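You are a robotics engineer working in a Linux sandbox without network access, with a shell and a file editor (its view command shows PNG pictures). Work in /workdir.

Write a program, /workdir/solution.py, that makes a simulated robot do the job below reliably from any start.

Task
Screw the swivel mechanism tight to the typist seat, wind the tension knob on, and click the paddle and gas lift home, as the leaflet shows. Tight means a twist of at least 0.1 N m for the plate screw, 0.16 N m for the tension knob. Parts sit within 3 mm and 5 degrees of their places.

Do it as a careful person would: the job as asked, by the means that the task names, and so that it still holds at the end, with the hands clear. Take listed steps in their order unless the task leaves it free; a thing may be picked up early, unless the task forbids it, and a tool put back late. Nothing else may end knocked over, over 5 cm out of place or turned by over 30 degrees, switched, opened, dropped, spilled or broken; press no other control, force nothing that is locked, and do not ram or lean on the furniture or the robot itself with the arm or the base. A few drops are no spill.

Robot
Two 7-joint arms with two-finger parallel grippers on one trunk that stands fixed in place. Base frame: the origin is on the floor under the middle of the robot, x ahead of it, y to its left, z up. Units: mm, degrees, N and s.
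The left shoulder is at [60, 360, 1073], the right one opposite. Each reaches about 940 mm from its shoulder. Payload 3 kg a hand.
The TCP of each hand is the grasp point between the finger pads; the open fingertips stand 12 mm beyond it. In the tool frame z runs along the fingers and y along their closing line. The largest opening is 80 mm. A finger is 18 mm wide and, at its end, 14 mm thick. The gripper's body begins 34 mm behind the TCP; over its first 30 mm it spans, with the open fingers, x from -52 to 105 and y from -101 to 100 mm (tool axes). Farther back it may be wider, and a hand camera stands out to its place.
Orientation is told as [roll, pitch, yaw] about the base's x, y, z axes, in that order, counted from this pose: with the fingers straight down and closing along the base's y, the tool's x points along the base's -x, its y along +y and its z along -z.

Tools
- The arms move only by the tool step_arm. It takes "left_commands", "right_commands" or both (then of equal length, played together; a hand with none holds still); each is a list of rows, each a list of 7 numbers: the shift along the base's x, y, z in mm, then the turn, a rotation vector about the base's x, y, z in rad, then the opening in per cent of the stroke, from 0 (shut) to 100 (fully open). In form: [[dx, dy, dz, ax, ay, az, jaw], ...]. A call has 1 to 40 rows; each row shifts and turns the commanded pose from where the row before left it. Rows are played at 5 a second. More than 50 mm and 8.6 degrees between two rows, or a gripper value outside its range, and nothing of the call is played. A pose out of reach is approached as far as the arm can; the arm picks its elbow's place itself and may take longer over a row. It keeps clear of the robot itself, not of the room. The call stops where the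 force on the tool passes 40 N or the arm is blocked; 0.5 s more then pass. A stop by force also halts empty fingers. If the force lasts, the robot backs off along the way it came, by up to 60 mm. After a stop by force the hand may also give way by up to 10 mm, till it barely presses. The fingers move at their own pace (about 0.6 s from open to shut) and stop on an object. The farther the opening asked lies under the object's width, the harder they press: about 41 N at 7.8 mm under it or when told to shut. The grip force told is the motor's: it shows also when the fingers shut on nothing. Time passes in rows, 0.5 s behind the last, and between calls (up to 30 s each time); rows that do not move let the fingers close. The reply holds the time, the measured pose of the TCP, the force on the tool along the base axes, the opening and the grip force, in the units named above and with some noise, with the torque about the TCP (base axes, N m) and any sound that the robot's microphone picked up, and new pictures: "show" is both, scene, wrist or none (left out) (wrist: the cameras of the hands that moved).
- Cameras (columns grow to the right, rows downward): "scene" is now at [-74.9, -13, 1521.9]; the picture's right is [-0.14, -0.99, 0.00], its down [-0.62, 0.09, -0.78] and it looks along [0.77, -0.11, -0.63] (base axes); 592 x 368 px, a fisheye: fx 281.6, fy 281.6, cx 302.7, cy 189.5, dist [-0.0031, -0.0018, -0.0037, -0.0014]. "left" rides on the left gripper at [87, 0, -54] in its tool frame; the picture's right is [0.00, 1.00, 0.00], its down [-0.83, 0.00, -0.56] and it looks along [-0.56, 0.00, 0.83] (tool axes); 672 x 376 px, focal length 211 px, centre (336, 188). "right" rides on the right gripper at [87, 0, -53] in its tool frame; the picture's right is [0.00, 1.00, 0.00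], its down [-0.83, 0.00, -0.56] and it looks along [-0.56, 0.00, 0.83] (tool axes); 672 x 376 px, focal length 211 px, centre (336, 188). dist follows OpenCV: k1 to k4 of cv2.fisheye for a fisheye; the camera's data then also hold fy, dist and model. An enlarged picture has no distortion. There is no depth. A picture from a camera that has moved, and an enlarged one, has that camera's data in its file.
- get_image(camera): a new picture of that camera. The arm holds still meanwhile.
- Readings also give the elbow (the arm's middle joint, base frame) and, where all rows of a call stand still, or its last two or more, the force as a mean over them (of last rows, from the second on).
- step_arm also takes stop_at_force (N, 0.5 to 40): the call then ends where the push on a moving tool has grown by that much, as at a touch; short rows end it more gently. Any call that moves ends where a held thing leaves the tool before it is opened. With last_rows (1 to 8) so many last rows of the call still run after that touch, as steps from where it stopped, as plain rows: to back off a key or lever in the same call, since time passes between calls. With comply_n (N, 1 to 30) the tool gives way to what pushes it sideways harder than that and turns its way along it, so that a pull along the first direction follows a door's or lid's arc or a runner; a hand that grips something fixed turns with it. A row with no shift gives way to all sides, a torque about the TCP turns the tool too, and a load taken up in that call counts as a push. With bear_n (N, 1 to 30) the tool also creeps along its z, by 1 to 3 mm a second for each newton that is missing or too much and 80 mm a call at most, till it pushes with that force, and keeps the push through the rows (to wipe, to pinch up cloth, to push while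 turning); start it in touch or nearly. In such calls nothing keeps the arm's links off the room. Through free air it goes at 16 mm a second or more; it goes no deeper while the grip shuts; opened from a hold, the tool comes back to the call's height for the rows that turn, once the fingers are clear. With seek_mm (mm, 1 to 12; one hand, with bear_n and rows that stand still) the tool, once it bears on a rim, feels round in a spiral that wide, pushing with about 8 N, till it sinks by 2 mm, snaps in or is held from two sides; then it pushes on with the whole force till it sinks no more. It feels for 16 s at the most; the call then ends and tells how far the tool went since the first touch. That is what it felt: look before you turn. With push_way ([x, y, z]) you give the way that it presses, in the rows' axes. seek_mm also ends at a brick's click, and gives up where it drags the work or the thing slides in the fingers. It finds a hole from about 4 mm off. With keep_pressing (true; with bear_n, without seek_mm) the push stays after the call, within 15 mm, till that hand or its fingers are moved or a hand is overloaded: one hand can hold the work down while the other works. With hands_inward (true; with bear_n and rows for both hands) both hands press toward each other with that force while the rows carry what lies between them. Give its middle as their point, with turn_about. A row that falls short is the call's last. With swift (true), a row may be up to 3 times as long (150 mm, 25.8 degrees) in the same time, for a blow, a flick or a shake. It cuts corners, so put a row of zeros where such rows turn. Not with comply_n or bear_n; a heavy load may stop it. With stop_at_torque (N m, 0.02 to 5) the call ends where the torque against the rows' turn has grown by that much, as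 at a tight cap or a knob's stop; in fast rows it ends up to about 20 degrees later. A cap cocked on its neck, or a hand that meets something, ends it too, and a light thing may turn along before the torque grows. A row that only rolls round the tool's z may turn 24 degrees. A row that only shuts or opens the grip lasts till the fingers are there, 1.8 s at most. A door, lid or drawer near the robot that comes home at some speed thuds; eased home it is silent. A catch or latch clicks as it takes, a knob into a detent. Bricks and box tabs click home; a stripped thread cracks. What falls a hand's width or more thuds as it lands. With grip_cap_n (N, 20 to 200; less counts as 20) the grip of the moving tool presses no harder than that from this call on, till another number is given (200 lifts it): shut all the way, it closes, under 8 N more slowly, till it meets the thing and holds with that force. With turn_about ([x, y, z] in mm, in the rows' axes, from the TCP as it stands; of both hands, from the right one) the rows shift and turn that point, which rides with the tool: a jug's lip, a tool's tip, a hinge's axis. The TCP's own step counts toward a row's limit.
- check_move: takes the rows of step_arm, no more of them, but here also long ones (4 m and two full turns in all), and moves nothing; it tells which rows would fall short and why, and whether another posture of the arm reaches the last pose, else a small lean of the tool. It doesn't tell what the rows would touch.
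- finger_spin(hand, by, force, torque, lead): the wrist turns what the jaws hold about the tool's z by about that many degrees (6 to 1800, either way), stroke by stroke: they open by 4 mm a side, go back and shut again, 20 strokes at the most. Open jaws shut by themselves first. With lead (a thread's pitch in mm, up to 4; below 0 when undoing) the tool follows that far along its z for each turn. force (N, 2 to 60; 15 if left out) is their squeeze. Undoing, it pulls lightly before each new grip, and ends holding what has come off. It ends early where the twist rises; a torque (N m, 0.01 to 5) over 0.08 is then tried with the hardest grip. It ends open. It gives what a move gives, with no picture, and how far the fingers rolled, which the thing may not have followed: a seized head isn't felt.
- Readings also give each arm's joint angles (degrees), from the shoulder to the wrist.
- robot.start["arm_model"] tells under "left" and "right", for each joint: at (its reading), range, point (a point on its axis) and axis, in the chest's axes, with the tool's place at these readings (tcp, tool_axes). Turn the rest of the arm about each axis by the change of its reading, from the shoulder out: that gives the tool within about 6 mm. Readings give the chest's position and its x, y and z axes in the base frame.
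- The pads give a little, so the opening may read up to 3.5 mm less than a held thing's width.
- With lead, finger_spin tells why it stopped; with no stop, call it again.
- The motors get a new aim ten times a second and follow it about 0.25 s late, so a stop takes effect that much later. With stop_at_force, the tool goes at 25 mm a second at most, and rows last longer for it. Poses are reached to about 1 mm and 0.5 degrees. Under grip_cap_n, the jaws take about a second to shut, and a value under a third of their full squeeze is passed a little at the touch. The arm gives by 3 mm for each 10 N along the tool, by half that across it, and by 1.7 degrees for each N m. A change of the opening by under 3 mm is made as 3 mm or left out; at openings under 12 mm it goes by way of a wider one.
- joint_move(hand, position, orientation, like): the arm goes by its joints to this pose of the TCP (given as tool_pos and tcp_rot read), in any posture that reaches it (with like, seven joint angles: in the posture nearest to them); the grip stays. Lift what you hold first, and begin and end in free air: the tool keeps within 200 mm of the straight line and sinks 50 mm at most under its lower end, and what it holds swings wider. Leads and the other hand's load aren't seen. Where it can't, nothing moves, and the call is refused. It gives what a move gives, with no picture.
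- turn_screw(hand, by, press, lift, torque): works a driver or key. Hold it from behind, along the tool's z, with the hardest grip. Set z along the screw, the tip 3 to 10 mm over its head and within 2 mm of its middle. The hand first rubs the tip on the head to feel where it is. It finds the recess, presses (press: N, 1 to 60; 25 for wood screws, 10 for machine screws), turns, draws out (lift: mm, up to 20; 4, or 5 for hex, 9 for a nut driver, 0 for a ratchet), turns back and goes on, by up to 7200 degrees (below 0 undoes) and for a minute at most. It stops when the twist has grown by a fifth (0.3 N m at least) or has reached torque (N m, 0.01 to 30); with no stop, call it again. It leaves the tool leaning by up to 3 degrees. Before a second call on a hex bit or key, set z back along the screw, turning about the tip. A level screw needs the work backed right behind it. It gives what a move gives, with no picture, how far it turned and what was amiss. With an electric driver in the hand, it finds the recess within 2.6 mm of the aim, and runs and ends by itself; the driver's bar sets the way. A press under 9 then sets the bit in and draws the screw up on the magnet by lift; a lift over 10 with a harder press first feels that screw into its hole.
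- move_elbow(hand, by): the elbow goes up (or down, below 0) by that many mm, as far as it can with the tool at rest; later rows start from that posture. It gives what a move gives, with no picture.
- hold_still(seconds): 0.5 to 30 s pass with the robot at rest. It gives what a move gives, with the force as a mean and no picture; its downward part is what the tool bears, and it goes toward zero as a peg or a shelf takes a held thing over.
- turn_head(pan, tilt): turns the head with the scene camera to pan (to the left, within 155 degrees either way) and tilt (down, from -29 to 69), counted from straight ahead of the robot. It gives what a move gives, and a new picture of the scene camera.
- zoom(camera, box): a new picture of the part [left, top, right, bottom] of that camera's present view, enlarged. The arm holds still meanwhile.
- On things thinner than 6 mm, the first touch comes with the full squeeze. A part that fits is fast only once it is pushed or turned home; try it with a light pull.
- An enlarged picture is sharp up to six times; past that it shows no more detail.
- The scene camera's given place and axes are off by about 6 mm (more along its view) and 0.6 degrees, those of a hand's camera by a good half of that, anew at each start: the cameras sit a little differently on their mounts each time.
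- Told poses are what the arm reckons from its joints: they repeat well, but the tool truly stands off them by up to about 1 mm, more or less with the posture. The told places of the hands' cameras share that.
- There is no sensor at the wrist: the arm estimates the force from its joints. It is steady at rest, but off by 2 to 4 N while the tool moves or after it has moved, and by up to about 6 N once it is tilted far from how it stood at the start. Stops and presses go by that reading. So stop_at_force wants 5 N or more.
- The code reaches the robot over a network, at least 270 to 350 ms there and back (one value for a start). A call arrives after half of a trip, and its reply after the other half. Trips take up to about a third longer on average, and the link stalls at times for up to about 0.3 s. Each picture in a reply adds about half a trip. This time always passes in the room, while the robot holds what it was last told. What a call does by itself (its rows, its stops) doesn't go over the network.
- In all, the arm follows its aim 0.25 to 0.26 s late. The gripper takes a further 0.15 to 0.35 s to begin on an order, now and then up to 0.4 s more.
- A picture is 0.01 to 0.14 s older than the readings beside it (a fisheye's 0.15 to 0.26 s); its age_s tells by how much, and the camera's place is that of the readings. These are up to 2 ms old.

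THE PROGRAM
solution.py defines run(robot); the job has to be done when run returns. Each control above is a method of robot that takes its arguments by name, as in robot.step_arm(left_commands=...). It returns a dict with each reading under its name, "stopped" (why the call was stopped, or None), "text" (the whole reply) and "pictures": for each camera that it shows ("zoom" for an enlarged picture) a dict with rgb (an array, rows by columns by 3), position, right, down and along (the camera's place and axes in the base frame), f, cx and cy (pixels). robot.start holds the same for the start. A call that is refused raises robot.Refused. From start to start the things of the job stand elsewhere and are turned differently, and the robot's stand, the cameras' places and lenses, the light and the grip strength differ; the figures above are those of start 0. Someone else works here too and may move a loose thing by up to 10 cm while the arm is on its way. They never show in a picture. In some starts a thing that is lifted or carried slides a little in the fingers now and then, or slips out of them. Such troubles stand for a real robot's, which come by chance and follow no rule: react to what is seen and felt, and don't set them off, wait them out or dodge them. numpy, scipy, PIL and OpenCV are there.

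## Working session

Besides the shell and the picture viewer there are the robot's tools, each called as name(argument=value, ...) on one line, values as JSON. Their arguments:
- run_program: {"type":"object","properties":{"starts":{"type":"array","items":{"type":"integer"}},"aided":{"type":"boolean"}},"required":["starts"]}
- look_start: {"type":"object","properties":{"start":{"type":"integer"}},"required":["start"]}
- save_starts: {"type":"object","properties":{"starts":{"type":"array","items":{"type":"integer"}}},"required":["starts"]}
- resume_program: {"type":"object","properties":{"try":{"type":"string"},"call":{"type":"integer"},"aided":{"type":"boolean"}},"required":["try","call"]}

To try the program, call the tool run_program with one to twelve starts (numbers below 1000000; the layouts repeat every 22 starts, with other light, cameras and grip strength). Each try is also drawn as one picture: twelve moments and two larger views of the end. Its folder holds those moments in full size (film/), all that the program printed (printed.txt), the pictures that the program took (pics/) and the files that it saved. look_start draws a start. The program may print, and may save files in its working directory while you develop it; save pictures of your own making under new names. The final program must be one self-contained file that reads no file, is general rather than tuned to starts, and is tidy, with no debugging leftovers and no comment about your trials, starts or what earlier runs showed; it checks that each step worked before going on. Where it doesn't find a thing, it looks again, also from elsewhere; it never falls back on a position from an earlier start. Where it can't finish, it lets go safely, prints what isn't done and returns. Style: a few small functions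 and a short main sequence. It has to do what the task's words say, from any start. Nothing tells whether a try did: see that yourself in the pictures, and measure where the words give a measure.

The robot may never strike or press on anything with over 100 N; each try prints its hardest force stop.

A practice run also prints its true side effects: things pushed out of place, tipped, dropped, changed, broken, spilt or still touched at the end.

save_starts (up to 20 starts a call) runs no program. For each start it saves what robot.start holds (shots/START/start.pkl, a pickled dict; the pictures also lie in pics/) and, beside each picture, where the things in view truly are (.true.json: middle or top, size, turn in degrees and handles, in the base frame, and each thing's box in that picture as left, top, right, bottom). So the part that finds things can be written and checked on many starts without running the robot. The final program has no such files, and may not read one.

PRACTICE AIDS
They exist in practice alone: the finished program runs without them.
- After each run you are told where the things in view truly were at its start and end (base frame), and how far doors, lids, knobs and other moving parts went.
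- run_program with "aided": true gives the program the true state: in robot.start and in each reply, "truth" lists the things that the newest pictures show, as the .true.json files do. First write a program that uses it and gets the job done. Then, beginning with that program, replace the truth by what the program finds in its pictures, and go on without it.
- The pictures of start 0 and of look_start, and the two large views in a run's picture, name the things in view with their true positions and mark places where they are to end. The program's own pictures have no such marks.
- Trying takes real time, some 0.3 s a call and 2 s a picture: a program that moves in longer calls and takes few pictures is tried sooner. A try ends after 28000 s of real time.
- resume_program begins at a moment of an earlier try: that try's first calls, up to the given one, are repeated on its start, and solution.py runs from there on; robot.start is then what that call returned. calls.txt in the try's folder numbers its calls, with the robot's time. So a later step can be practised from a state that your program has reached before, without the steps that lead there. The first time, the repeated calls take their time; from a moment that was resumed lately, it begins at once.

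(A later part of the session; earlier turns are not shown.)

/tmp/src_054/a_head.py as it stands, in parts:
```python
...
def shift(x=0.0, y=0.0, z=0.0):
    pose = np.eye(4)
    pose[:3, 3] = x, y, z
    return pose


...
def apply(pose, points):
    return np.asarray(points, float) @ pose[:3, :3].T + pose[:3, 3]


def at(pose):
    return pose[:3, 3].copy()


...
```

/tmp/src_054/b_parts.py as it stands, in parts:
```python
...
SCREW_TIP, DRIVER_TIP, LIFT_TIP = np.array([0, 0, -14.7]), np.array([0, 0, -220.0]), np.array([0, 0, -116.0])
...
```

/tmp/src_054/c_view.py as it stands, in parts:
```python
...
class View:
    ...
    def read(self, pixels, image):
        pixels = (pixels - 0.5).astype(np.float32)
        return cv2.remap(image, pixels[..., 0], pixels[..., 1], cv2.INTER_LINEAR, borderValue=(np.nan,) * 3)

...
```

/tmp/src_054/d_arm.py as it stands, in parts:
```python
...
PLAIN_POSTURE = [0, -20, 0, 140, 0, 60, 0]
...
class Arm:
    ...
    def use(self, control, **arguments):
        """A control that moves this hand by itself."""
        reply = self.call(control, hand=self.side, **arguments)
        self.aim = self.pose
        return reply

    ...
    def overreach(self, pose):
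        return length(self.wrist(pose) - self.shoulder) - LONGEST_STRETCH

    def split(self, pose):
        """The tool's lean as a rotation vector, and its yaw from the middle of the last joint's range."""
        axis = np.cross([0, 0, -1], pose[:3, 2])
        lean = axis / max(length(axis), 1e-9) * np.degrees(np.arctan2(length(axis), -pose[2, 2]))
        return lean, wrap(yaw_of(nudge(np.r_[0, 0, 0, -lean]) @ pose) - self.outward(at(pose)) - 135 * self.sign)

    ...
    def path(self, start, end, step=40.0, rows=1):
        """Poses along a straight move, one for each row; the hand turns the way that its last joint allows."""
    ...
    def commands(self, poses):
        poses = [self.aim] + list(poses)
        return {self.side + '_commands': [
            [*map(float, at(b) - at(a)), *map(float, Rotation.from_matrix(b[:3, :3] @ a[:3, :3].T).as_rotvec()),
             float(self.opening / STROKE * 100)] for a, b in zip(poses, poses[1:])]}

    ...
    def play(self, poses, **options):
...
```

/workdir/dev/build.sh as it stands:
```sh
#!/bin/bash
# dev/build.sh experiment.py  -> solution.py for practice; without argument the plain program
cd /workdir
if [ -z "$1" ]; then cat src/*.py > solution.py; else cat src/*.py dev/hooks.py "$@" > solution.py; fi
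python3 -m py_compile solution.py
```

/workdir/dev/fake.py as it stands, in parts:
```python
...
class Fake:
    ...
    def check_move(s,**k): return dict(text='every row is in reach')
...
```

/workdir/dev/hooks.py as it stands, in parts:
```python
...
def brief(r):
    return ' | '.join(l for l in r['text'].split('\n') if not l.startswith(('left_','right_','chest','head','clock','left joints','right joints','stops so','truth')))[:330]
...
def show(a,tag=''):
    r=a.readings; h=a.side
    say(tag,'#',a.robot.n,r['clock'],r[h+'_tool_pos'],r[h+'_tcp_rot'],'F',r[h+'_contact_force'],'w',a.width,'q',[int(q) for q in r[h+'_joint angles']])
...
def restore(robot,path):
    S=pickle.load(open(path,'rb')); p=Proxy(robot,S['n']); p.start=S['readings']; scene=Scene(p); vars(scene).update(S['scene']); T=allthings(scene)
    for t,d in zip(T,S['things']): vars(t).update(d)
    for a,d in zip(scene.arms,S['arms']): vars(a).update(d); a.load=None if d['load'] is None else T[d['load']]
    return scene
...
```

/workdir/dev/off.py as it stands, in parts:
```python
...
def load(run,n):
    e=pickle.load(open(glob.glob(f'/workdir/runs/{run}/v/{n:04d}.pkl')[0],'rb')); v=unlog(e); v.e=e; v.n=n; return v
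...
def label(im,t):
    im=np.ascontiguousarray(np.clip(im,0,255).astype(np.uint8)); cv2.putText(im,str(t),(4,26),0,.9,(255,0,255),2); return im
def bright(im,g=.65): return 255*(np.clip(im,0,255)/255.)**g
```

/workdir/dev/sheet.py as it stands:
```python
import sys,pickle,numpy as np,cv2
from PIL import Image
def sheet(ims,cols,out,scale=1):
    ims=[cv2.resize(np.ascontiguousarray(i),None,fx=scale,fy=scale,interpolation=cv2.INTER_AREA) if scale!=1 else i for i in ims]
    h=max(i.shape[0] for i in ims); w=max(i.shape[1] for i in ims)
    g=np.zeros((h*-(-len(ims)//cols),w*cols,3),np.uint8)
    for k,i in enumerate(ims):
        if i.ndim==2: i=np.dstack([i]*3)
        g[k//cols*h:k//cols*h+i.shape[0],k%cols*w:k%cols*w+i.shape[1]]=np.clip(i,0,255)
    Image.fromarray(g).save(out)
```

View /tmp/a.png

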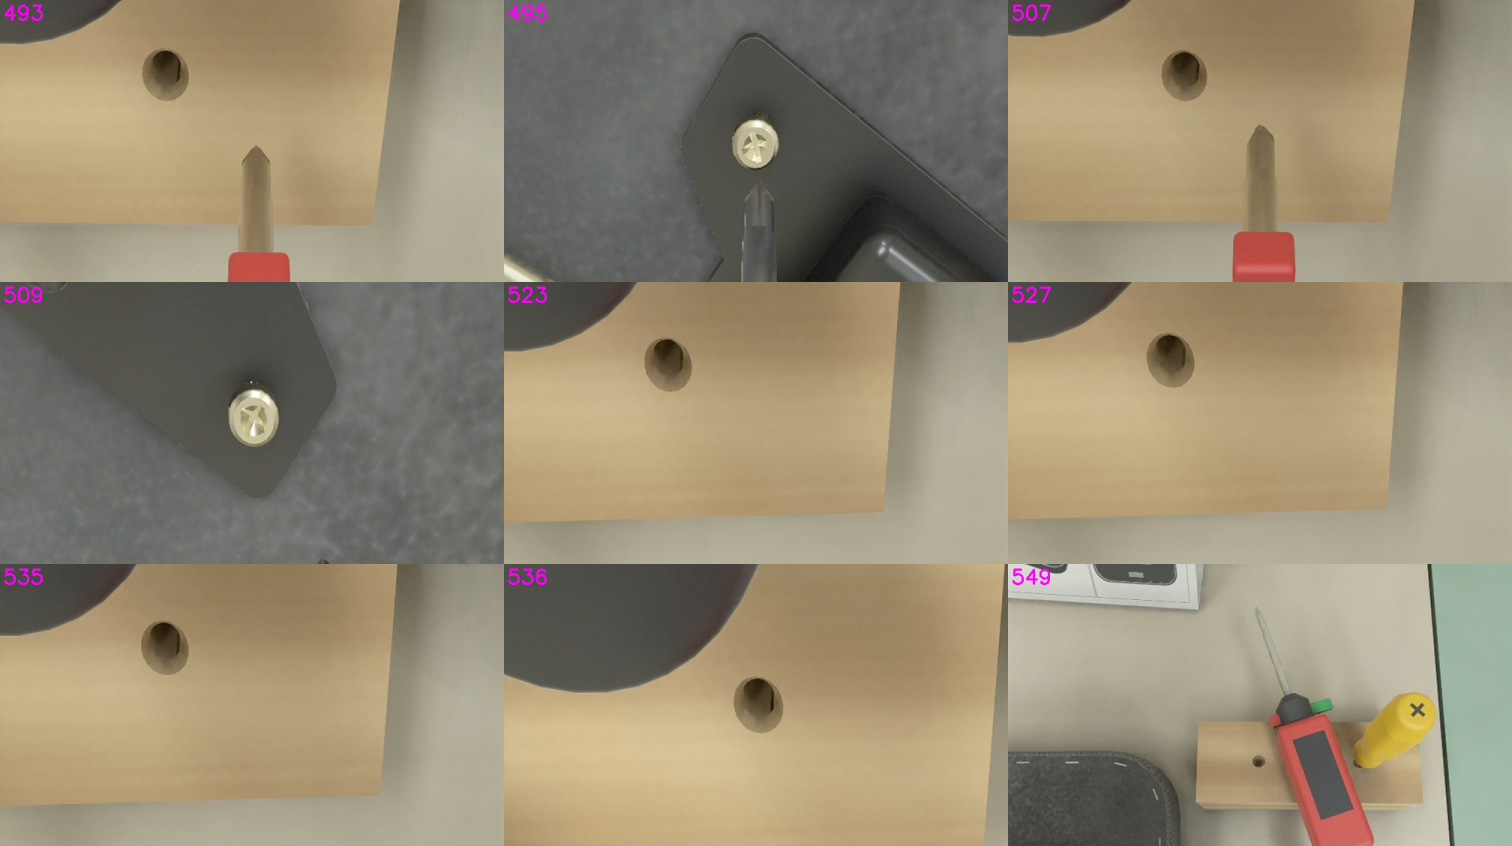

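```bash
cd /workdir && cut -c1-200 runs/054_start35/printed.txt | sed -n '14,75p'
```

```text
 inspect 63 mechanism True [647.7 414.7 739.5] y-8.2 []
 inspect 67 paddle True [955.2 514.6 739.5] y122.4 []
 inspect 71 knob True [907.9 341.3 739.5] y0.0 []
   feel calibrate # 86 True [ 0.1 -2.2 33.9] [ 0.5 -0.1  0.2]
calibrate right [ 0.4 -0.7 -8. ] [0.01, 0.02, -0.1] [770.2  97.5 794.9] y-88.2 []
driver [ 813.2 -162.4  740. ] []
 inspect 93 gas lift True [ 549.  -261.3  764.9] y-98.3 []
 inspect 97 screw True [ 702.7 -179.   745.1] y-20.3 []
 inspect 103 screw True [565.9 -31.6 745.1] y108.4 []
 inspect 107 screw True [ 744.9 -109.9  745.1] y-12.6 []
 inspect 109 screw True [ 730.2 -228.8  745.1] y-164.9 []
CHECKPOINT survey call 109 clock 308.2
seat right [770.4  97.4 794.9] y-88.2 []
 inspect 113 screw True [ 702.6 -179.   745.1] y-19.8 []
 take right screw [ 703.6 -179.1  745.1] y-20.0 lean [-0.  0.] cost 0.0 w 9.7 # 121
   #122 step_arm > heard: thud | stopped in row 29 (right hand): the held thing left the tool; the commanded pose is now the measured one
TROUBLE # 122 follow < cross < travel < put < carry < lay_ready < lay_screws
lay_screws: the right hand did not get where it should: stopped in row 29 (right hand): the held thing left the tool; the commanded pose is now the measured one
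 RECOVERED # 125
seat right [770.2  97.4 794.9] y-88.2 []
 inspect 130 screw True [647.9  91.3 797.6] y-180.0 []
 carried False right screw # 130
 carried False left screw # 130
 carried False right screw # 130
 carried False left screw # 130
   feel drag # 133 False [ 0.1 -0.2  0.2] [-1.7 -0.3  0.9]
 inspect 137 screw True [647.7  91.8 797.6] y0.0 []
 carried False right screw # 137
 carried False left screw # 137
 carried False right screw # 137
 carried False left screw # 137
   feel drag # 140 False [-0.2 -0.  -0.6] [ 0.6 -0.6  1. ]
 inspect 144 screw True [647.7  91.6 797.6] y-180.0 []
 carried False right screw # 144
 carried False left screw # 144
 carried False right screw # 144
 carried False left screw # 144
   feel drag # 147 False [-0.  -0.3  0.7] [ 0.4 -1.8  1.3]
 inspect 151 screw True [648.   91.6 797.6] y0.0 []
 carried False right screw # 151
 carried False left screw # 151
 carried False right screw # 151
 carried False left screw # 151
   feel drag # 154 False [-0.2 -0.2 -0.1] [-0.3 -2.2  0.9]
 inspect 158 screw True [647.8  91.8 797.6] y-180.0 []
 carried False right screw # 158
 carried False left screw # 158
 carried False right screw # 158
 carried False left screw # 158
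   feel drag # 161 False [-0.5  0.1  0.2] [-0.6 -0.4 -1.2]
 inspect 165 screw True [647.3  91.8 797.6] y0.0 []
 carried False right screw # 165
 carried False left screw # 165
 carried False right screw # 165
 carried False left screw # 165
   feel drag # 168 False [ 0.  -0.1  0.3] [-1.2 -0.6  0.1]
 inspect 172 screw True [647.8  91.7 797.6] y-180.0 []
 carried False right screw # 172
 carried False left screw # 172
 carried False right screw # 172
 carried False left screw # 172
   feel drag # 175 False [0.1 0.4 0.4] [ 0.   0.  -0.7]
```

```bash
cd /workdir && python3 - <<'E'
exec(open('/workdir/dev/off.py').read())
import os
ns=[int(f[:4]) for f in sorted(os.listdir('runs/054_start35/v')) if 140<=int(f[:4])<=200]
print(ns)
ims=[label(bright(load('054_start35',n).rgb),n) for n in ns[:16]]
sheet(ims,4,'/tmp/a.png',0.56)
E
```

```text
[144, 151, 158, 165, 172, 179, 186, 193, 198, 200]
```

View /tmp/a.png

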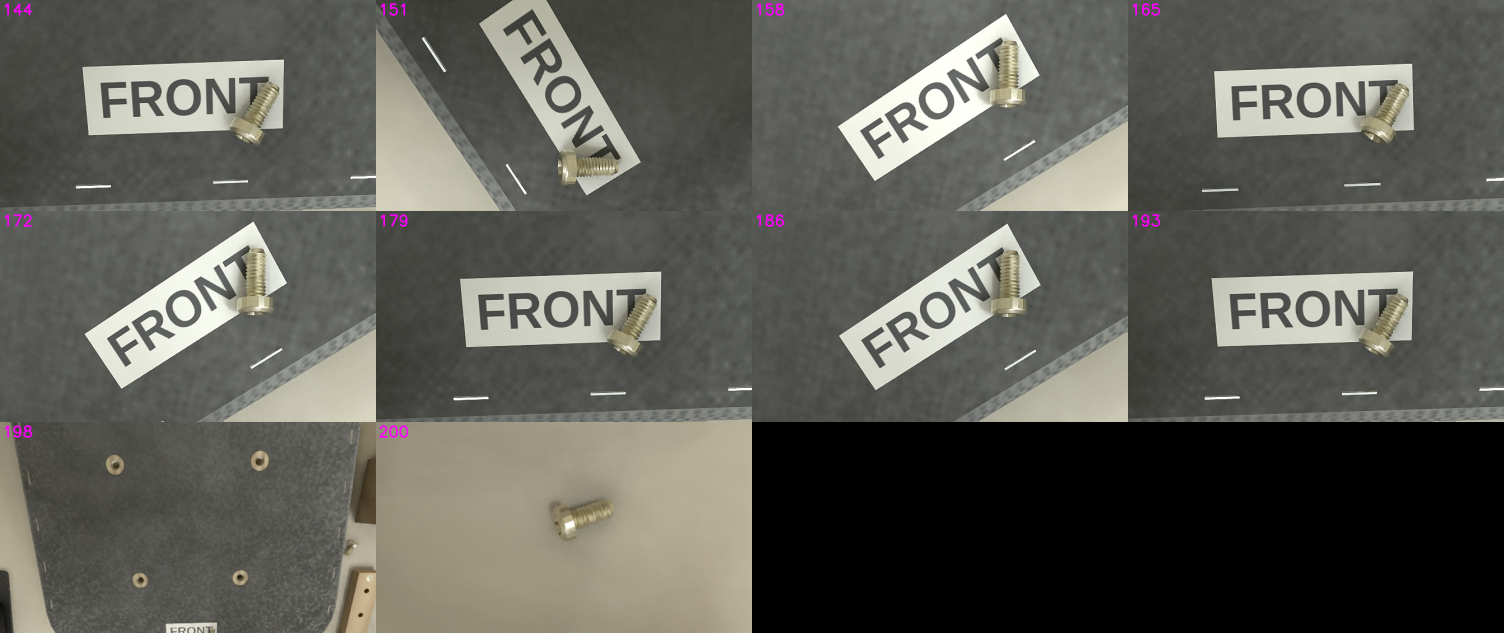

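```bash
cd /workdir && cut -c1-230 runs/054_start35/printed.txt | grep -v "carried False\|^ inspect\|feel drag" | sed -n '12,70p'; echo; cut -c1-230 runs/054_start40/printed.txt | grep -v "carried False\|^ inspect\|feel drag\|^  peer" | tail -50
```

```text
   feel calibrate # 58 True [ 0.5 -0.2 41.2] [-3.3 -0.4  3.8]
calibrate left [  1.    1.2 -15.3] [-0.18, 0.18, 0.22] [768.6  95.5 794.5] y-88.1 []
   feel calibrate # 86 True [ 0.1 -2.2 33.9] [ 0.5 -0.1  0.2]
calibrate right [ 0.4 -0.7 -8. ] [0.01, 0.02, -0.1] [770.2  97.5 794.9] y-88.2 []
driver [ 813.2 -162.4  740. ] []
CHECKPOINT survey call 109 clock 308.2
seat right [770.4  97.4 794.9] y-88.2 []
 take right screw [ 703.6 -179.1  745.1] y-20.0 lean [-0.  0.] cost 0.0 w 9.7 # 121
   #122 step_arm > heard: thud | stopped in row 29 (right hand): the held thing left the tool; the commanded pose is now the measured one
TROUBLE # 122 follow < cross < travel < put < carry < lay_ready < lay_screws
lay_screws: the right hand did not get where it should: stopped in row 29 (right hand): the held thing left the tool; the commanded pose is now the measured one
 RECOVERED # 125
seat right [770.2  97.4 794.9] y-88.2 []
TROUBLE # 193 lay_ready < lay_screws
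lay_screws: a screw could not be laid ready
 RECOVERED # 195
seat right [770.   97.5 794.9] y-88.2 []
 take right screw [566.2 -31.6 745.1] y107.9 lean [-21. -40.] cost 28.4 w 9.4 # 208
 carried True right screw # 218
TROUBLE # 222 follow < cross < travel < look < glances < inspect < find < lay_ready < lay_screws
lay_screws: the right hand did not get where it should: out of reach
 RECOVERED # 224
TROUBLE # 226 follow < cross < travel < look < find_seat < lay_screws
lay_screws: the right hand did not get where it should: out of reach
 RECOVERED # 228
TROUBLE # 230 follow < cross < travel < look < find_seat < lay_screws
lay_screws: the right hand did not get where it should: out of reach
 RECOVERED # 232
TROUBLE # 234 follow < cross < travel < look < find_seat < lay_screws
lay_screws: the right hand did not get where it should: out of reach
 RECOVERED # 237
stand_clear: row 1 steps farther than a row can; nothing moved
 RECOVERED # 243
stand_clear: row 1 steps farther than a row can; nothing moved
 RECOVERED # 249
stand_clear: row 1 steps farther than a row can; nothing moved
 RECOVERED # 255
stand_clear: row 1 steps farther than a row can; nothing moved
 RECOVERED # 261
stand_clear: row 1 steps farther than a row can; nothing moved
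 RECOVERED # 267
stand_clear: row 1 steps farther than a row can; nothing moved
Not done: lay the screws ready; draw the seat near; set the mechanism on the seat; stand the screws in their holes; drive the screws tight; wind the tension knob on; click the paddle home; click the gas lift home

  File "solution.py", line 1964, in g
    r=f(*a,**k); after(r,*a,**k); return r
  File "solution.py", line 936, in inspect
    for score, pose in islice(glances(scene, arm, thing, near, [(0, 0), *product((17, 33), sides)]), looks):
                       ~~~~~~^^^^^^^^^^^^^^^^^^^^^^^^^^^^^^^^^^^^^^^^^^^^^^^^^^^^^^^^^^^^^^^^^^^^^^^^^^^^^^
  File "solution.py", line 920, in glances
    view = look(scene, arm, near, reach + extent(part), *angle)
  File "solution.py", line 734, in look
    travel(scene, arm, pose)
    ~~~~~~^^^^^^^^^^^^^^^^^^
  File "solution.py", line 709, in travel
    get_ready(scene, arm)
    ~~~~~~~~~^^^^^^^^^^^^
  File "solution.py", line 705, in get_ready
    park(scene, arm)
    ~~~~^^^^^^^^^^^^
  File "solution.py", line 692, in park
    cross(scene, arm, arm.home)
    ~~~~~^^^^^^^^^^^^^^^^^^^^^^
  File "solution.py", line 685, in cross
    arm.follow(way(scene, arm, arm.aim, goal))
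    ~~~~~~~~~~^^^^^^^^^^^^^^^^^^^^^^^^^^^^^^^^
  File "solution.py", line 506, in follow
    stopped = self.play(self.path(self.aim, poses[-1], 8))['stopped']
              ~~~~~~~~~^^^^^^^^^^^^^^^^^^^^^^^^^^^^^^^^^^^
  File "solution.py", line 497, in play
    reply = self.call('step_arm', **self.commands(part), **options)
  File "solution.py", line 428, in call
    reply = getattr(self.robot, control)(**arguments)
  File "solution.py", line 1917, in g
    s.n+=1; r=f(**k); s.last=r
              ~^^^^^
           ~~~~~~~~~~~~^^
Refused: row 1 steps farther than a row can; nothing moved
set_screws: row 1 steps farther than a row can; nothing moved
 RECOVERED # 301
stand_clear: row 1 steps farther than a row can; nothing moved
 RECOVERED # 307
stand_clear: row 1 steps farther than a row can; nothing moved
 RECOVERED # 313
stand_clear: row 1 steps farther than a row can; nothing moved
 RECOVERED # 319
stand_clear: row 1 steps farther than a row can; nothing moved
 RECOVERED # 325
   #328 joint_move > 
Not done: stand the screws in their holes; drive the screws tight; wind the tension knob on; click the paddle home; click the gas lift home
```

```bash
cd /workdir && sed -n '205,250p' runs/054_start35/calls.txt | tr '\n' ';' ; echo; sed -n '280,330p' runs/054_start40/calls.txt | tr '\n' ';'; cut -c1-200 runs/054_start40/printed.txt | grep -v "carried False\|^ inspect\|feel drag\|^  peer\|^  File\|^    " | sed -n '14,50p'; python3 - <<'E'
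exec(open('/workdir/dev/off.py').read())
import pickle
for r in ('054_start35','054_start40'):
  for f in sorted(glob.glob(f'runs/{r}/ck_*.pkl')):
    R=pickle.load(open(f,'rb'))['readings']; print(f,R['clock'],R['right_joint angles'],R['left_joint angles'])
print(R['arm_model']['right'])
E
```

```text
205 546.7 s step_arm;206 548.8 s step_arm;207 549.9 s step_arm;208 551.9 s step_arm;209 556.8 s step_arm;210 559.5 s step_arm;211 560.8 s step_arm;212 562.0 s step_arm;213 563.3 s step_arm;214 564.6 s step_arm;215 565.8 s step_arm;216 567.3 s step_arm;217 569.3 s step_arm;218 571.2 s step_arm;219 573.5 s step_arm;220 573.9 s zoom;221 577.4 s step_arm;222 578.9 s step_arm;223 581.0 s step_arm;224 583.8 s step_arm;225 585.7 s step_arm;226 586.8 s step_arm;227 588.9 s step_arm;228 591.1 s step_arm;229 592.2 s step_arm;230 593.5 s step_arm;231 595.4 s step_arm;232 597.4 s step_arm;233 598.5 s step_arm;234 599.6 s step_arm;235 601.5 s step_arm;236 603.5 s step_arm;237 604.6 s step_arm;238 605.7 s step_arm;239 607.6 s step_arm;240 610.0 s step_arm;241 611.3 s step_arm;242 612.6 s step_arm;243 613.7 s step_arm;244 615.0 s step_arm;245 617.4 s step_arm;246 618.7 s step_arm;247 619.7 s step_arm;248 620.8 s step_arm;249 622.1 s step_arm;250 624.1 s step_arm;
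280 745.4 s step_arm;281 747.7 s step_arm;282 748.8 s step_arm;283 749.8 s step_arm;284 751.3 s step_arm;285 752.4 s step_arm;286 754.7 s step_arm;287 755.9 s step_arm;288 756.9 s step_arm;289 758.3 s step_arm;290 759.5 s step_arm;291 761.8 s step_arm;292 762.9 s step_arm;293 764.0 s step_arm;294 765.3 s step_arm;295 766.6 s step_arm;296 768.9 s step_arm;297 770.1 s step_arm;298 771.2 s step_arm;299 772.5 s step_arm;300 773.6 s step_arm;301 776.0 s step_arm;302 777.1 s step_arm;303 778.4 s step_arm;304 779.8 s step_arm;305 780.9 s step_arm;306 783.0 s step_arm;307 784.1 s step_arm;308 785.2 s step_arm;309 786.5 s step_arm;310 787.6 s step_arm;311 789.8 s step_arm;312 791.0 s step_arm;313 792.1 s step_arm;314 793.6 s step_arm;315 794.6 s step_arm;316 802.3 s joint_move; carried True right screw # 127
 take right screw [ 642.6 -314.3  744.7] y-61.8 lean [-0. -0.] cost 12.5 w 9.6 # 150
 carried True right screw # 156
CHECKPOINT lay_screws call 158 clock 402.9
seat right [719.3 -33.7 794.5] y-89.0 []
seat right [661.8 -35.2 794.5] y-89.8 []
CHECKPOINT bring_seat_near call 170 clock 444.4
seat left [660.7 -33.8 794.9] y-89.7 []
 take left mechanism [675.5 279.  739.9] y131.1 lean [-0.  0.] cost -10.0 w 38.0 # 182
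  misfit 1.56 [-0.7  0.3] -0.56 []
  misfit 1.23 [0.4 0.6] 0.33 []
  misfit 1.13 [-0.6 -0.5] 0.27 []
CHECKPOINT place_mechanism call 240 clock 614.4
seat right [661.9 -35.4 794.5] y-89.5 []
 take right screw [532.  -79.4 799.7] y-176.4 lean [  4. -72.] cost -72.0 w 9.3 # 256
TROUBLE # 258 _answer < call < call < play < follow < cross < park < get_ready < travel < sight < insert_screw < set_screw < set_screws
Traceback (most recent call last):
Refused: row 1 steps farther than a row can; nothing moved
set_screws: row 1 steps farther than a row can; nothing moved
set_screws: row 1 steps farther than a row can; nothing moved
 RECOVERED # 280
TROUBLE # 282 _answer < call < call < play < follow < cross < park < get_ready < travel < look < glances < inspect < find < find_seat < set_screw < set_screws
Traceback (most recent call last):
Refused: row 1 steps farther than a row can; nothing moved
set_screws: row 1 steps farther than a row can; nothing moved
 RECOVERED # 284
TROUBLE # 286 _answer < call < call < play < follow < cross < park < get_ready < travel < look < glances < inspect < find < find_seat < set_screw < set_screws
Traceback (most recent call last):
Refused: row 1 steps farther than a row can; nothing moved
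set_screws: row 1 steps farther than a row can; nothing moved
 RECOVERED # 289
TROUBLE # 292 _answer < call < call < play < follow < cross < park < get_ready < travel < look < glances < inspect < find < find_seat < set_screw < set_screws
Traceback (most recent call last):
Refused: row 1 steps farther than a row can; nothing moved
set_screws: row 1 steps farther than a row can; nothing moved
 RECOVERED # 295
TROUBLE # 298 _answer < call < call < play < follow < cross < park < get_ready < travel < look < glances < inspect < find < find_seat < set_screw < set_screws
runs/054_start35/ck_survey.pkl 308.2 [23.9, 35.6, -11.8, 112.5, -52.8, 17.5, -85.6] [-14.3, -47.5, -2.1, 148.4, -1.9, 78.8, -15.5]
runs/054_start40/ck_bring_seat_near.pkl 444.4 [49.3, 41.3, -20.1, 70.8, 0.8, 78.2, -57.4] [4.3, -49.7, -16.1, 147.8, -12.1, 80.9, -4.2]
runs/054_start40/ck_lay_screws.pkl 402.9 [53.4, 45.3, -31.2, 82.9, 36.8, 69.8, 41.5] [4.5, -49.5, -16.2, 147.7, -12.3, 81.3, -4.5]
runs/054_start40/ck_place_mechanism.pkl 614.4 [24.7, -56.3, -29.6, 146.8, -24.2, 86.0, 8.9] [15.5, 31.2, 10.1, 111.6, -9.2, 22.8, -178.5]
runs/054_start40/ck_survey.pkl 175.3 [-14.1, 27.8, 10.7, 120.0, -37.4, 29.3, -92.5] [4.7, -49.6, -16.4, 147.8, -12.4, 81.3, -4.4]
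{'at': [-9.65, -10.59, 0.22, 130.13, 0.03, 60.48, -9.44], 'range': [[-164.0, 164.0], [-99.0, 99.0], [-164.0, 164.0], [6.0, 174.0], [-164.0, 164.0], [-33.0, 179.0], [-209.0, 119.0]], 'point': [[60.0, -360.0, 0.0], [60.0, -360.0, 0.0], [2.8, -350.3, 310.6], [82.8, -363.6, 325.8], [452.4, -425.1, 208.2], [452.4, -425.1, 208.2], [539.2, -439.5, 101.2]], 'axis': [[0.0, 0.0, 1.0], [0.1676, 0.9859, 0.0], [-0.1812, 0.0308, 0.983], [0.1639, 0.9865, -0.0007], [0.8581, -0.1429, -0.4931], [0.1642, 0.9864, -0.0002], [-0.0005, -0.0001, -1.0]], 'slides': [False, False, False, False, False, False, False], 'tcp': [539.1, -439.5, 1.2], 'tool_axes': [[-1.0, 0.0002, 0.0005], [0.0002, 1.0, -0.0001], [-0.0005, -0.0001, -1.0]]}
```

View /workdir/runs/054_start35/film.png

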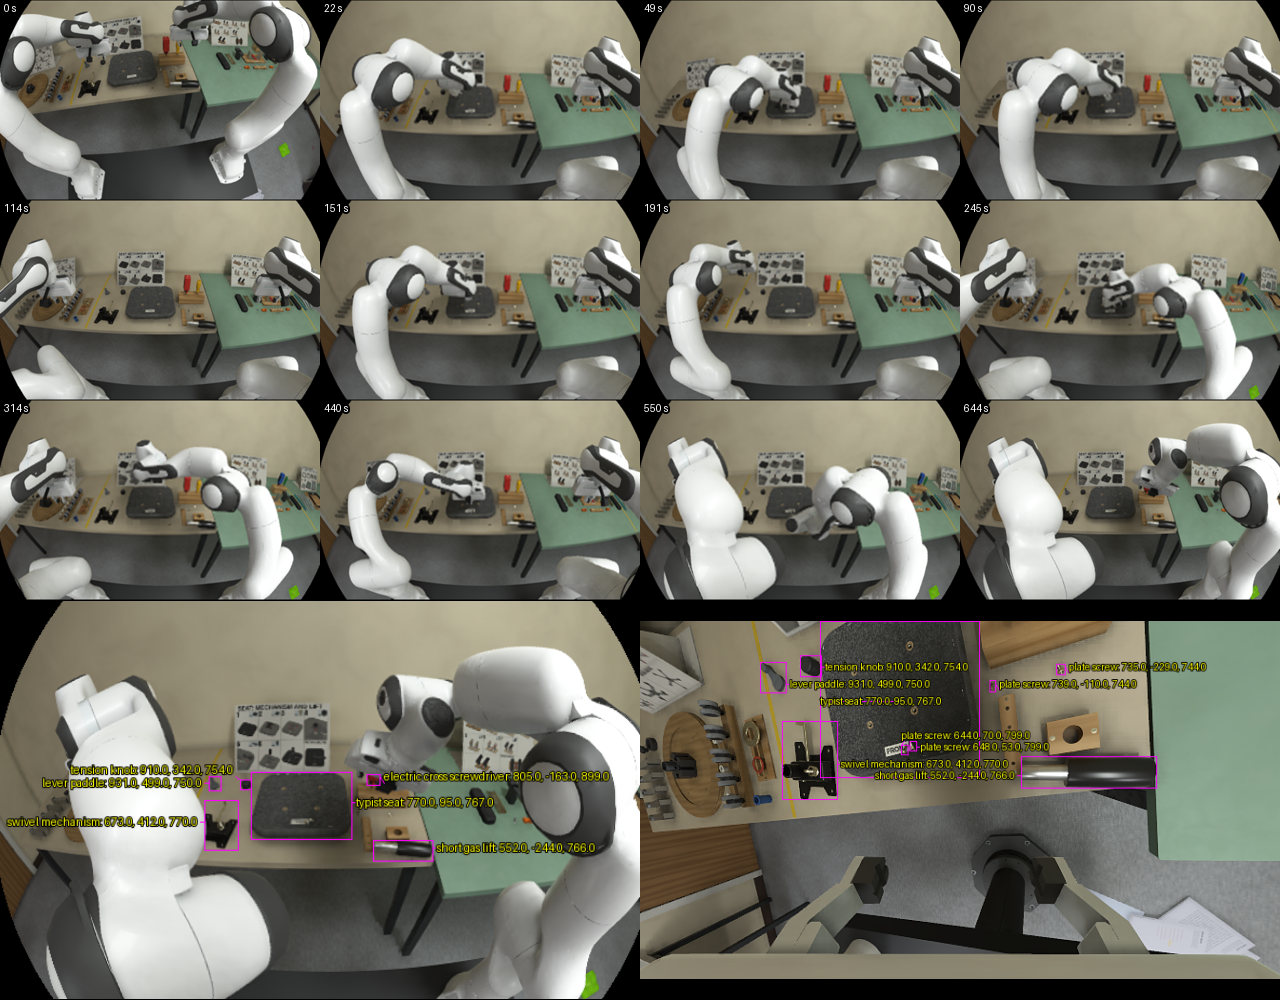

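```bash
cd /workdir && cat > dev/e30.py <<'E'

def run(robot):
    print(robot.start['text'][:1500])
    scene=restore(robot,'/workdir/runs/054_start40/ck_place_mechanism.pkl'); scene.left.readings.update(robot.start)
    a=scene.right
    for each in scene.arms: each.aim=each.pose
    show(a,'at'); print(a.split(a.pose), a.overreach(a.pose), a.readings['right_elbow'])
    def T(tag,f):
        try:
            r=f(); print(tag,'>',brief(r) if isinstance(r,dict) else r); show(a,tag)
        except Exception as e: print(tag,'EXC',e)
    up=shift(z=40)@a.aim
    T('check up',lambda:a.robot.check_move(**a.commands(a.path(a.aim,up,8)))['text'][:600])
    c=a.commands(a.path(a.aim,a.home,8)[:40]); print('rows',np.round(c['right_commands'][:2],3).tolist())
    T('check home',lambda:a.robot.check_move(**c)['text'][:900])
    T('play home',lambda:a.play(a.path(a.aim,a.home,8)[:3]))
    T('zero',lambda:a.play([a.aim]))
    T('up',lambda:a.play(a.path(a.aim,shift(z=40)@a.aim,8)))
    T('elbow',lambda:a.use('move_elbow',by=200))
    T('joint here',lambda:a.use('joint_move',position=(at(a.pose)+[0,0,100]).tolist(),orientation=a.readings['right_tcp_rot'],like=PLAIN_POSTURE))
    T('joint home',lambda:a.use('joint_move',position=at(a.home).tolist(),orientation=[0,0,0],like=PLAIN_POSTURE))
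E
dev/build.sh dev/e30.py
```

```text
(no output)
```

resume_program(try="054_start40", call=257)

```text
start 40: the program ran to its end; ended at 677 s after 8 calls; force stops 0; side effects: ts screw3 is still touched; picture: runs/055_start40/film.png
truly, at the start (base frame, mm): typist seat middle [719.0, -34.0, 767.0], turned -89.0 degrees; swivel mechanism middle [660.0, 297.0, 770.0], turned 131.0 degrees; plate screw middle [694.0, -457.0, 744.0], turned -81.0 degrees; plate screw middle [537.0, -383.0, 744.0], turned -179.0 degrees; plate screw middle [640.0, -309.0, 744.0], turned 117.0 degrees; plate screw middle [601.0, -449.0, 744.0], turned 104.0 degrees; tension knob middle [828.0, 203.0, 754.0], turned -16.0 degrees; lever paddle middle [876.0, 318.0, 750.0], turned 81.0 degrees; short gas lift middle [734.0, -313.0, 765.0], turned -100.0 degrees; electric cross screwdriver middle [805.0, -313.0, 899.0], turned -90.0 degrees; cross screwdriver middle [805.0, -398.0, 841.0], turned -90.0 degrees; way bar (green end pushed in: it drives in; red: o middle [800.0, -313.0, 848.0], slid to 5.0 (shut -5.0, open 5.0); electric cross screwdriver shaft middle [806.0, -313.0, 795.0], turned to -0.0 degrees (shut 0.0, open 360.0)
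truly, at the end (base frame, mm): typist seat middle [661.0, -35.0, 767.0], turned -90.0 degrees; swivel mechanism middle [662.0, -59.0, 825.0], turned -89.0 degrees; plate screw middle [533.0, 5.0, 799.0], turned -34.0 degrees; plate screw middle [537.0, -35.0, 799.0], turned 52.0 degrees; plate screw middle [536.0, 47.0, 799.0], turned -61.0 degrees; plate screw middle [355.0, -449.0, 1137.0], turned 165.0 degrees; tension knob middle [828.0, 203.0, 754.0], turned -16.0 degrees; lever paddle middle [876.0, 318.0, 750.0], turned 81.0 degrees; short gas lift middle [720.0, -409.0, 764.0], turned -19.0 degrees
truly, parts that move: way bar (green end pushed in: it drives in; red: o slides from -5 (shut) to 5 (open) mm: 5 at the start, 5 to 5 on the way, 5 at the end; electric cross screwdriver shaft turns from 0 (shut) to 360 (open) degrees: -0 at the start, -12.6 to -0 on the way, -12.6 at the end
_force: 0.0
left_joint angles: [-27.6, -48.0, 7.8, 148.1, 5.8, 79.6, -23.5]
left_elbow: [-93.7, 267.1, 1345.0]
right_tool_pos: [483.2, -81.8, 862.5]
right_tcp_rot: [0.3, 72.3, -176.7]
right_contact_force: [0.0, 0.0, 1.1]
right_torque: [0.02, 0.03, 0.07]
right_gripper_width: 9.3
right_gripper_force: 49.8
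right_joint angles: [126.4, 90.6, -65.8, 153.8, 4.7, -32.5, -80.5]
right_elbow: [-66.8, -60.9, 1036.0]
right hand out of reach, approached as far as the arm can: row 2 (row 2: joint 6 at its end (1 is at the shoulder); short by 35.0 mm and 1.0 degrees)
right joints allow a turn about the tool's z of: [210.0, -140.0]
chest position: [-0.0, -0.1, 1073.1]
chest axes: [[1.0, 0.0, 0.0], [0.0, 1.0, 0.0], [0.0, 0.0, 1.0]]
head pan, tilt: [-0.1, 42.0]
at # 240 663.4 [483.2, -81.8, 862.5] [0.3, 72.3, -176.7] F [0.0, 0.0, 1.1] w 9.3 q [126, 90, -65, 153, 4, -32, -80]
(array([  3.8, -72.2,   0. ]), np.float64(104.75156709870544)) -388.42443740583235 [-66.8, -60.9, 1036.0]
check up > every row is in reach
check up # 241 663.4 [483.2, -81.8, 862.5] [0.3, 72.3, -176.7] F [0.0, 0.0, 1.1] w 9.3 q [126, 90, -65, 153, 4, -32, -80]
rows [[-2.184, -6.036, 4.713, 0.049, 0.023, -0.016, 0.0], [-2.184, -6.036, 4.713, 0.048, 0.023, -0.017, 0.0]]
check home > right hand would fall short: row 1, 2, 3, 5, 8, 11 (row 1: joint 6 at its end (1 is at the shoulder); short by 4.0 mm and 2.0 degrees; another posture of the arm reaches the last pose)
check home # 242 663.4 [483.2, -81.8, 862.5] [0.3, 72.3, -176.7] F [0.0, 0.0, 1.1] w 9.3 q [126, 90, -65, 153, 4, -32, -80]
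play home > right hand out of reach, approached as far as the arm can: row 1 (row 1: joint 6 at its end (1 is at the shoulder); short by 4.0 mm and 2.0 degrees)
play home # 243 665.5 [482.4, -84.6, 864.8] [-2.9, 71.8, 179.7] F [0.5, -0.6, 0.9] w 9.3 q [126, 89, -66, 154, 4, -32, -80]
zero > 
zero # 244 666.6 [482.4, -84.5, 864.7] [-2.9, 71.8, 179.8] F [0.6, -0.7, 0.8] w 9.3 q [126, 89, -66, 154, 4, -32, -80]
up > 
up # 245 668.5 [481.7, -85.2, 905.2] [-2.9, 71.8, 179.8] F [1.0, -0.6, 1.3] w 9.3 q [126, 83, -71, 157, 1, -33, -85]
elbow > right hand out of reach, approached as far as the arm can: row 1
elbow # 246 669.6 [481.8, -85.2, 905.2] [-2.9, 71.8, 179.8] F [1.1, -0.3, 1.2] w 9.3 q [126, 83, -71, 157, 1, -33, -85]
joint here EXC it found no way there; nothing moved
   #248 joint_move > 
joint home > 
joint home # 248 676.4 [350.3, -449.8, 1150.2] [0.1, 0.1, -0.3] F [1.5, -0.1, 1.2] w 9.3 q [-18, -47, 0, 148, 0, 79, -17]
```

```bash
cd /workdir && python3 - <<'E'
exec(open('/workdir/dev/off.py').read())
# sideways offset of the bit in the tool frame, over all runs that drove screws
import collections
for r in sorted(glob.glob('runs/05[04]_start*')):
    out=[]
    for f in sorted(glob.glob(r+'/v/*.pkl'))[-70:]:
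        e=pickle.load(open(f,'rb'))
        if e['by'][-1]=='drive' and e['held'] is not None:
            t=apply(e['held'],DRIVER_TIP); out.append((round(t[1],1),round(float(np.degrees(np.arctan2(t[0],t[2]))),1)))
    if out: print(r[5:],[(float(a),b) for a,b in out])
E
```

```text
050_start12 [(-0.8, 16.0), (0.0, 15.9), (0.4, 15.6), (1.0, 15.8)]
050_start15 [(0.4, 16.2), (-0.2, 16.1), (-0.0, 16.8), (0.0, 16.5), (0.2, 16.3)]
050_start16 [(-1.4, 24.3), (-0.0, 24.3), (0.4, 24.0), (0.6, 23.5), (1.0, 24.3)]
050_start17 [(-0.2, 16.7), (-0.8, 16.6), (-0.4, 16.6), (-0.0, 16.9), (0.6, 17.0)]
050_start19 [(-0.8, 16.0), (0.2, 16.3), (0.2, 16.2), (0.6, 16.0)]
054_start36 [(0.2, 16.3), (-0.0, 16.3), (-0.0, 16.1), (-0.2, 16.2)]
054_start37 [(0.0, 15.9), (-0.6, 15.7), (-0.6, 15.3), (-0.4, 14.9)]
054_start38 [(-1.0, 20.1), (-0.8, 19.8), (-0.6, 19.7), (-0.2, 19.3)]
054_start42 [(0.2, 19.8), (-14.3, 24.6)]
054_start51 [(-0.4, 16.4), (-0.2, 16.1), (-0.4, 15.9), (-0.2, 15.9)]
```

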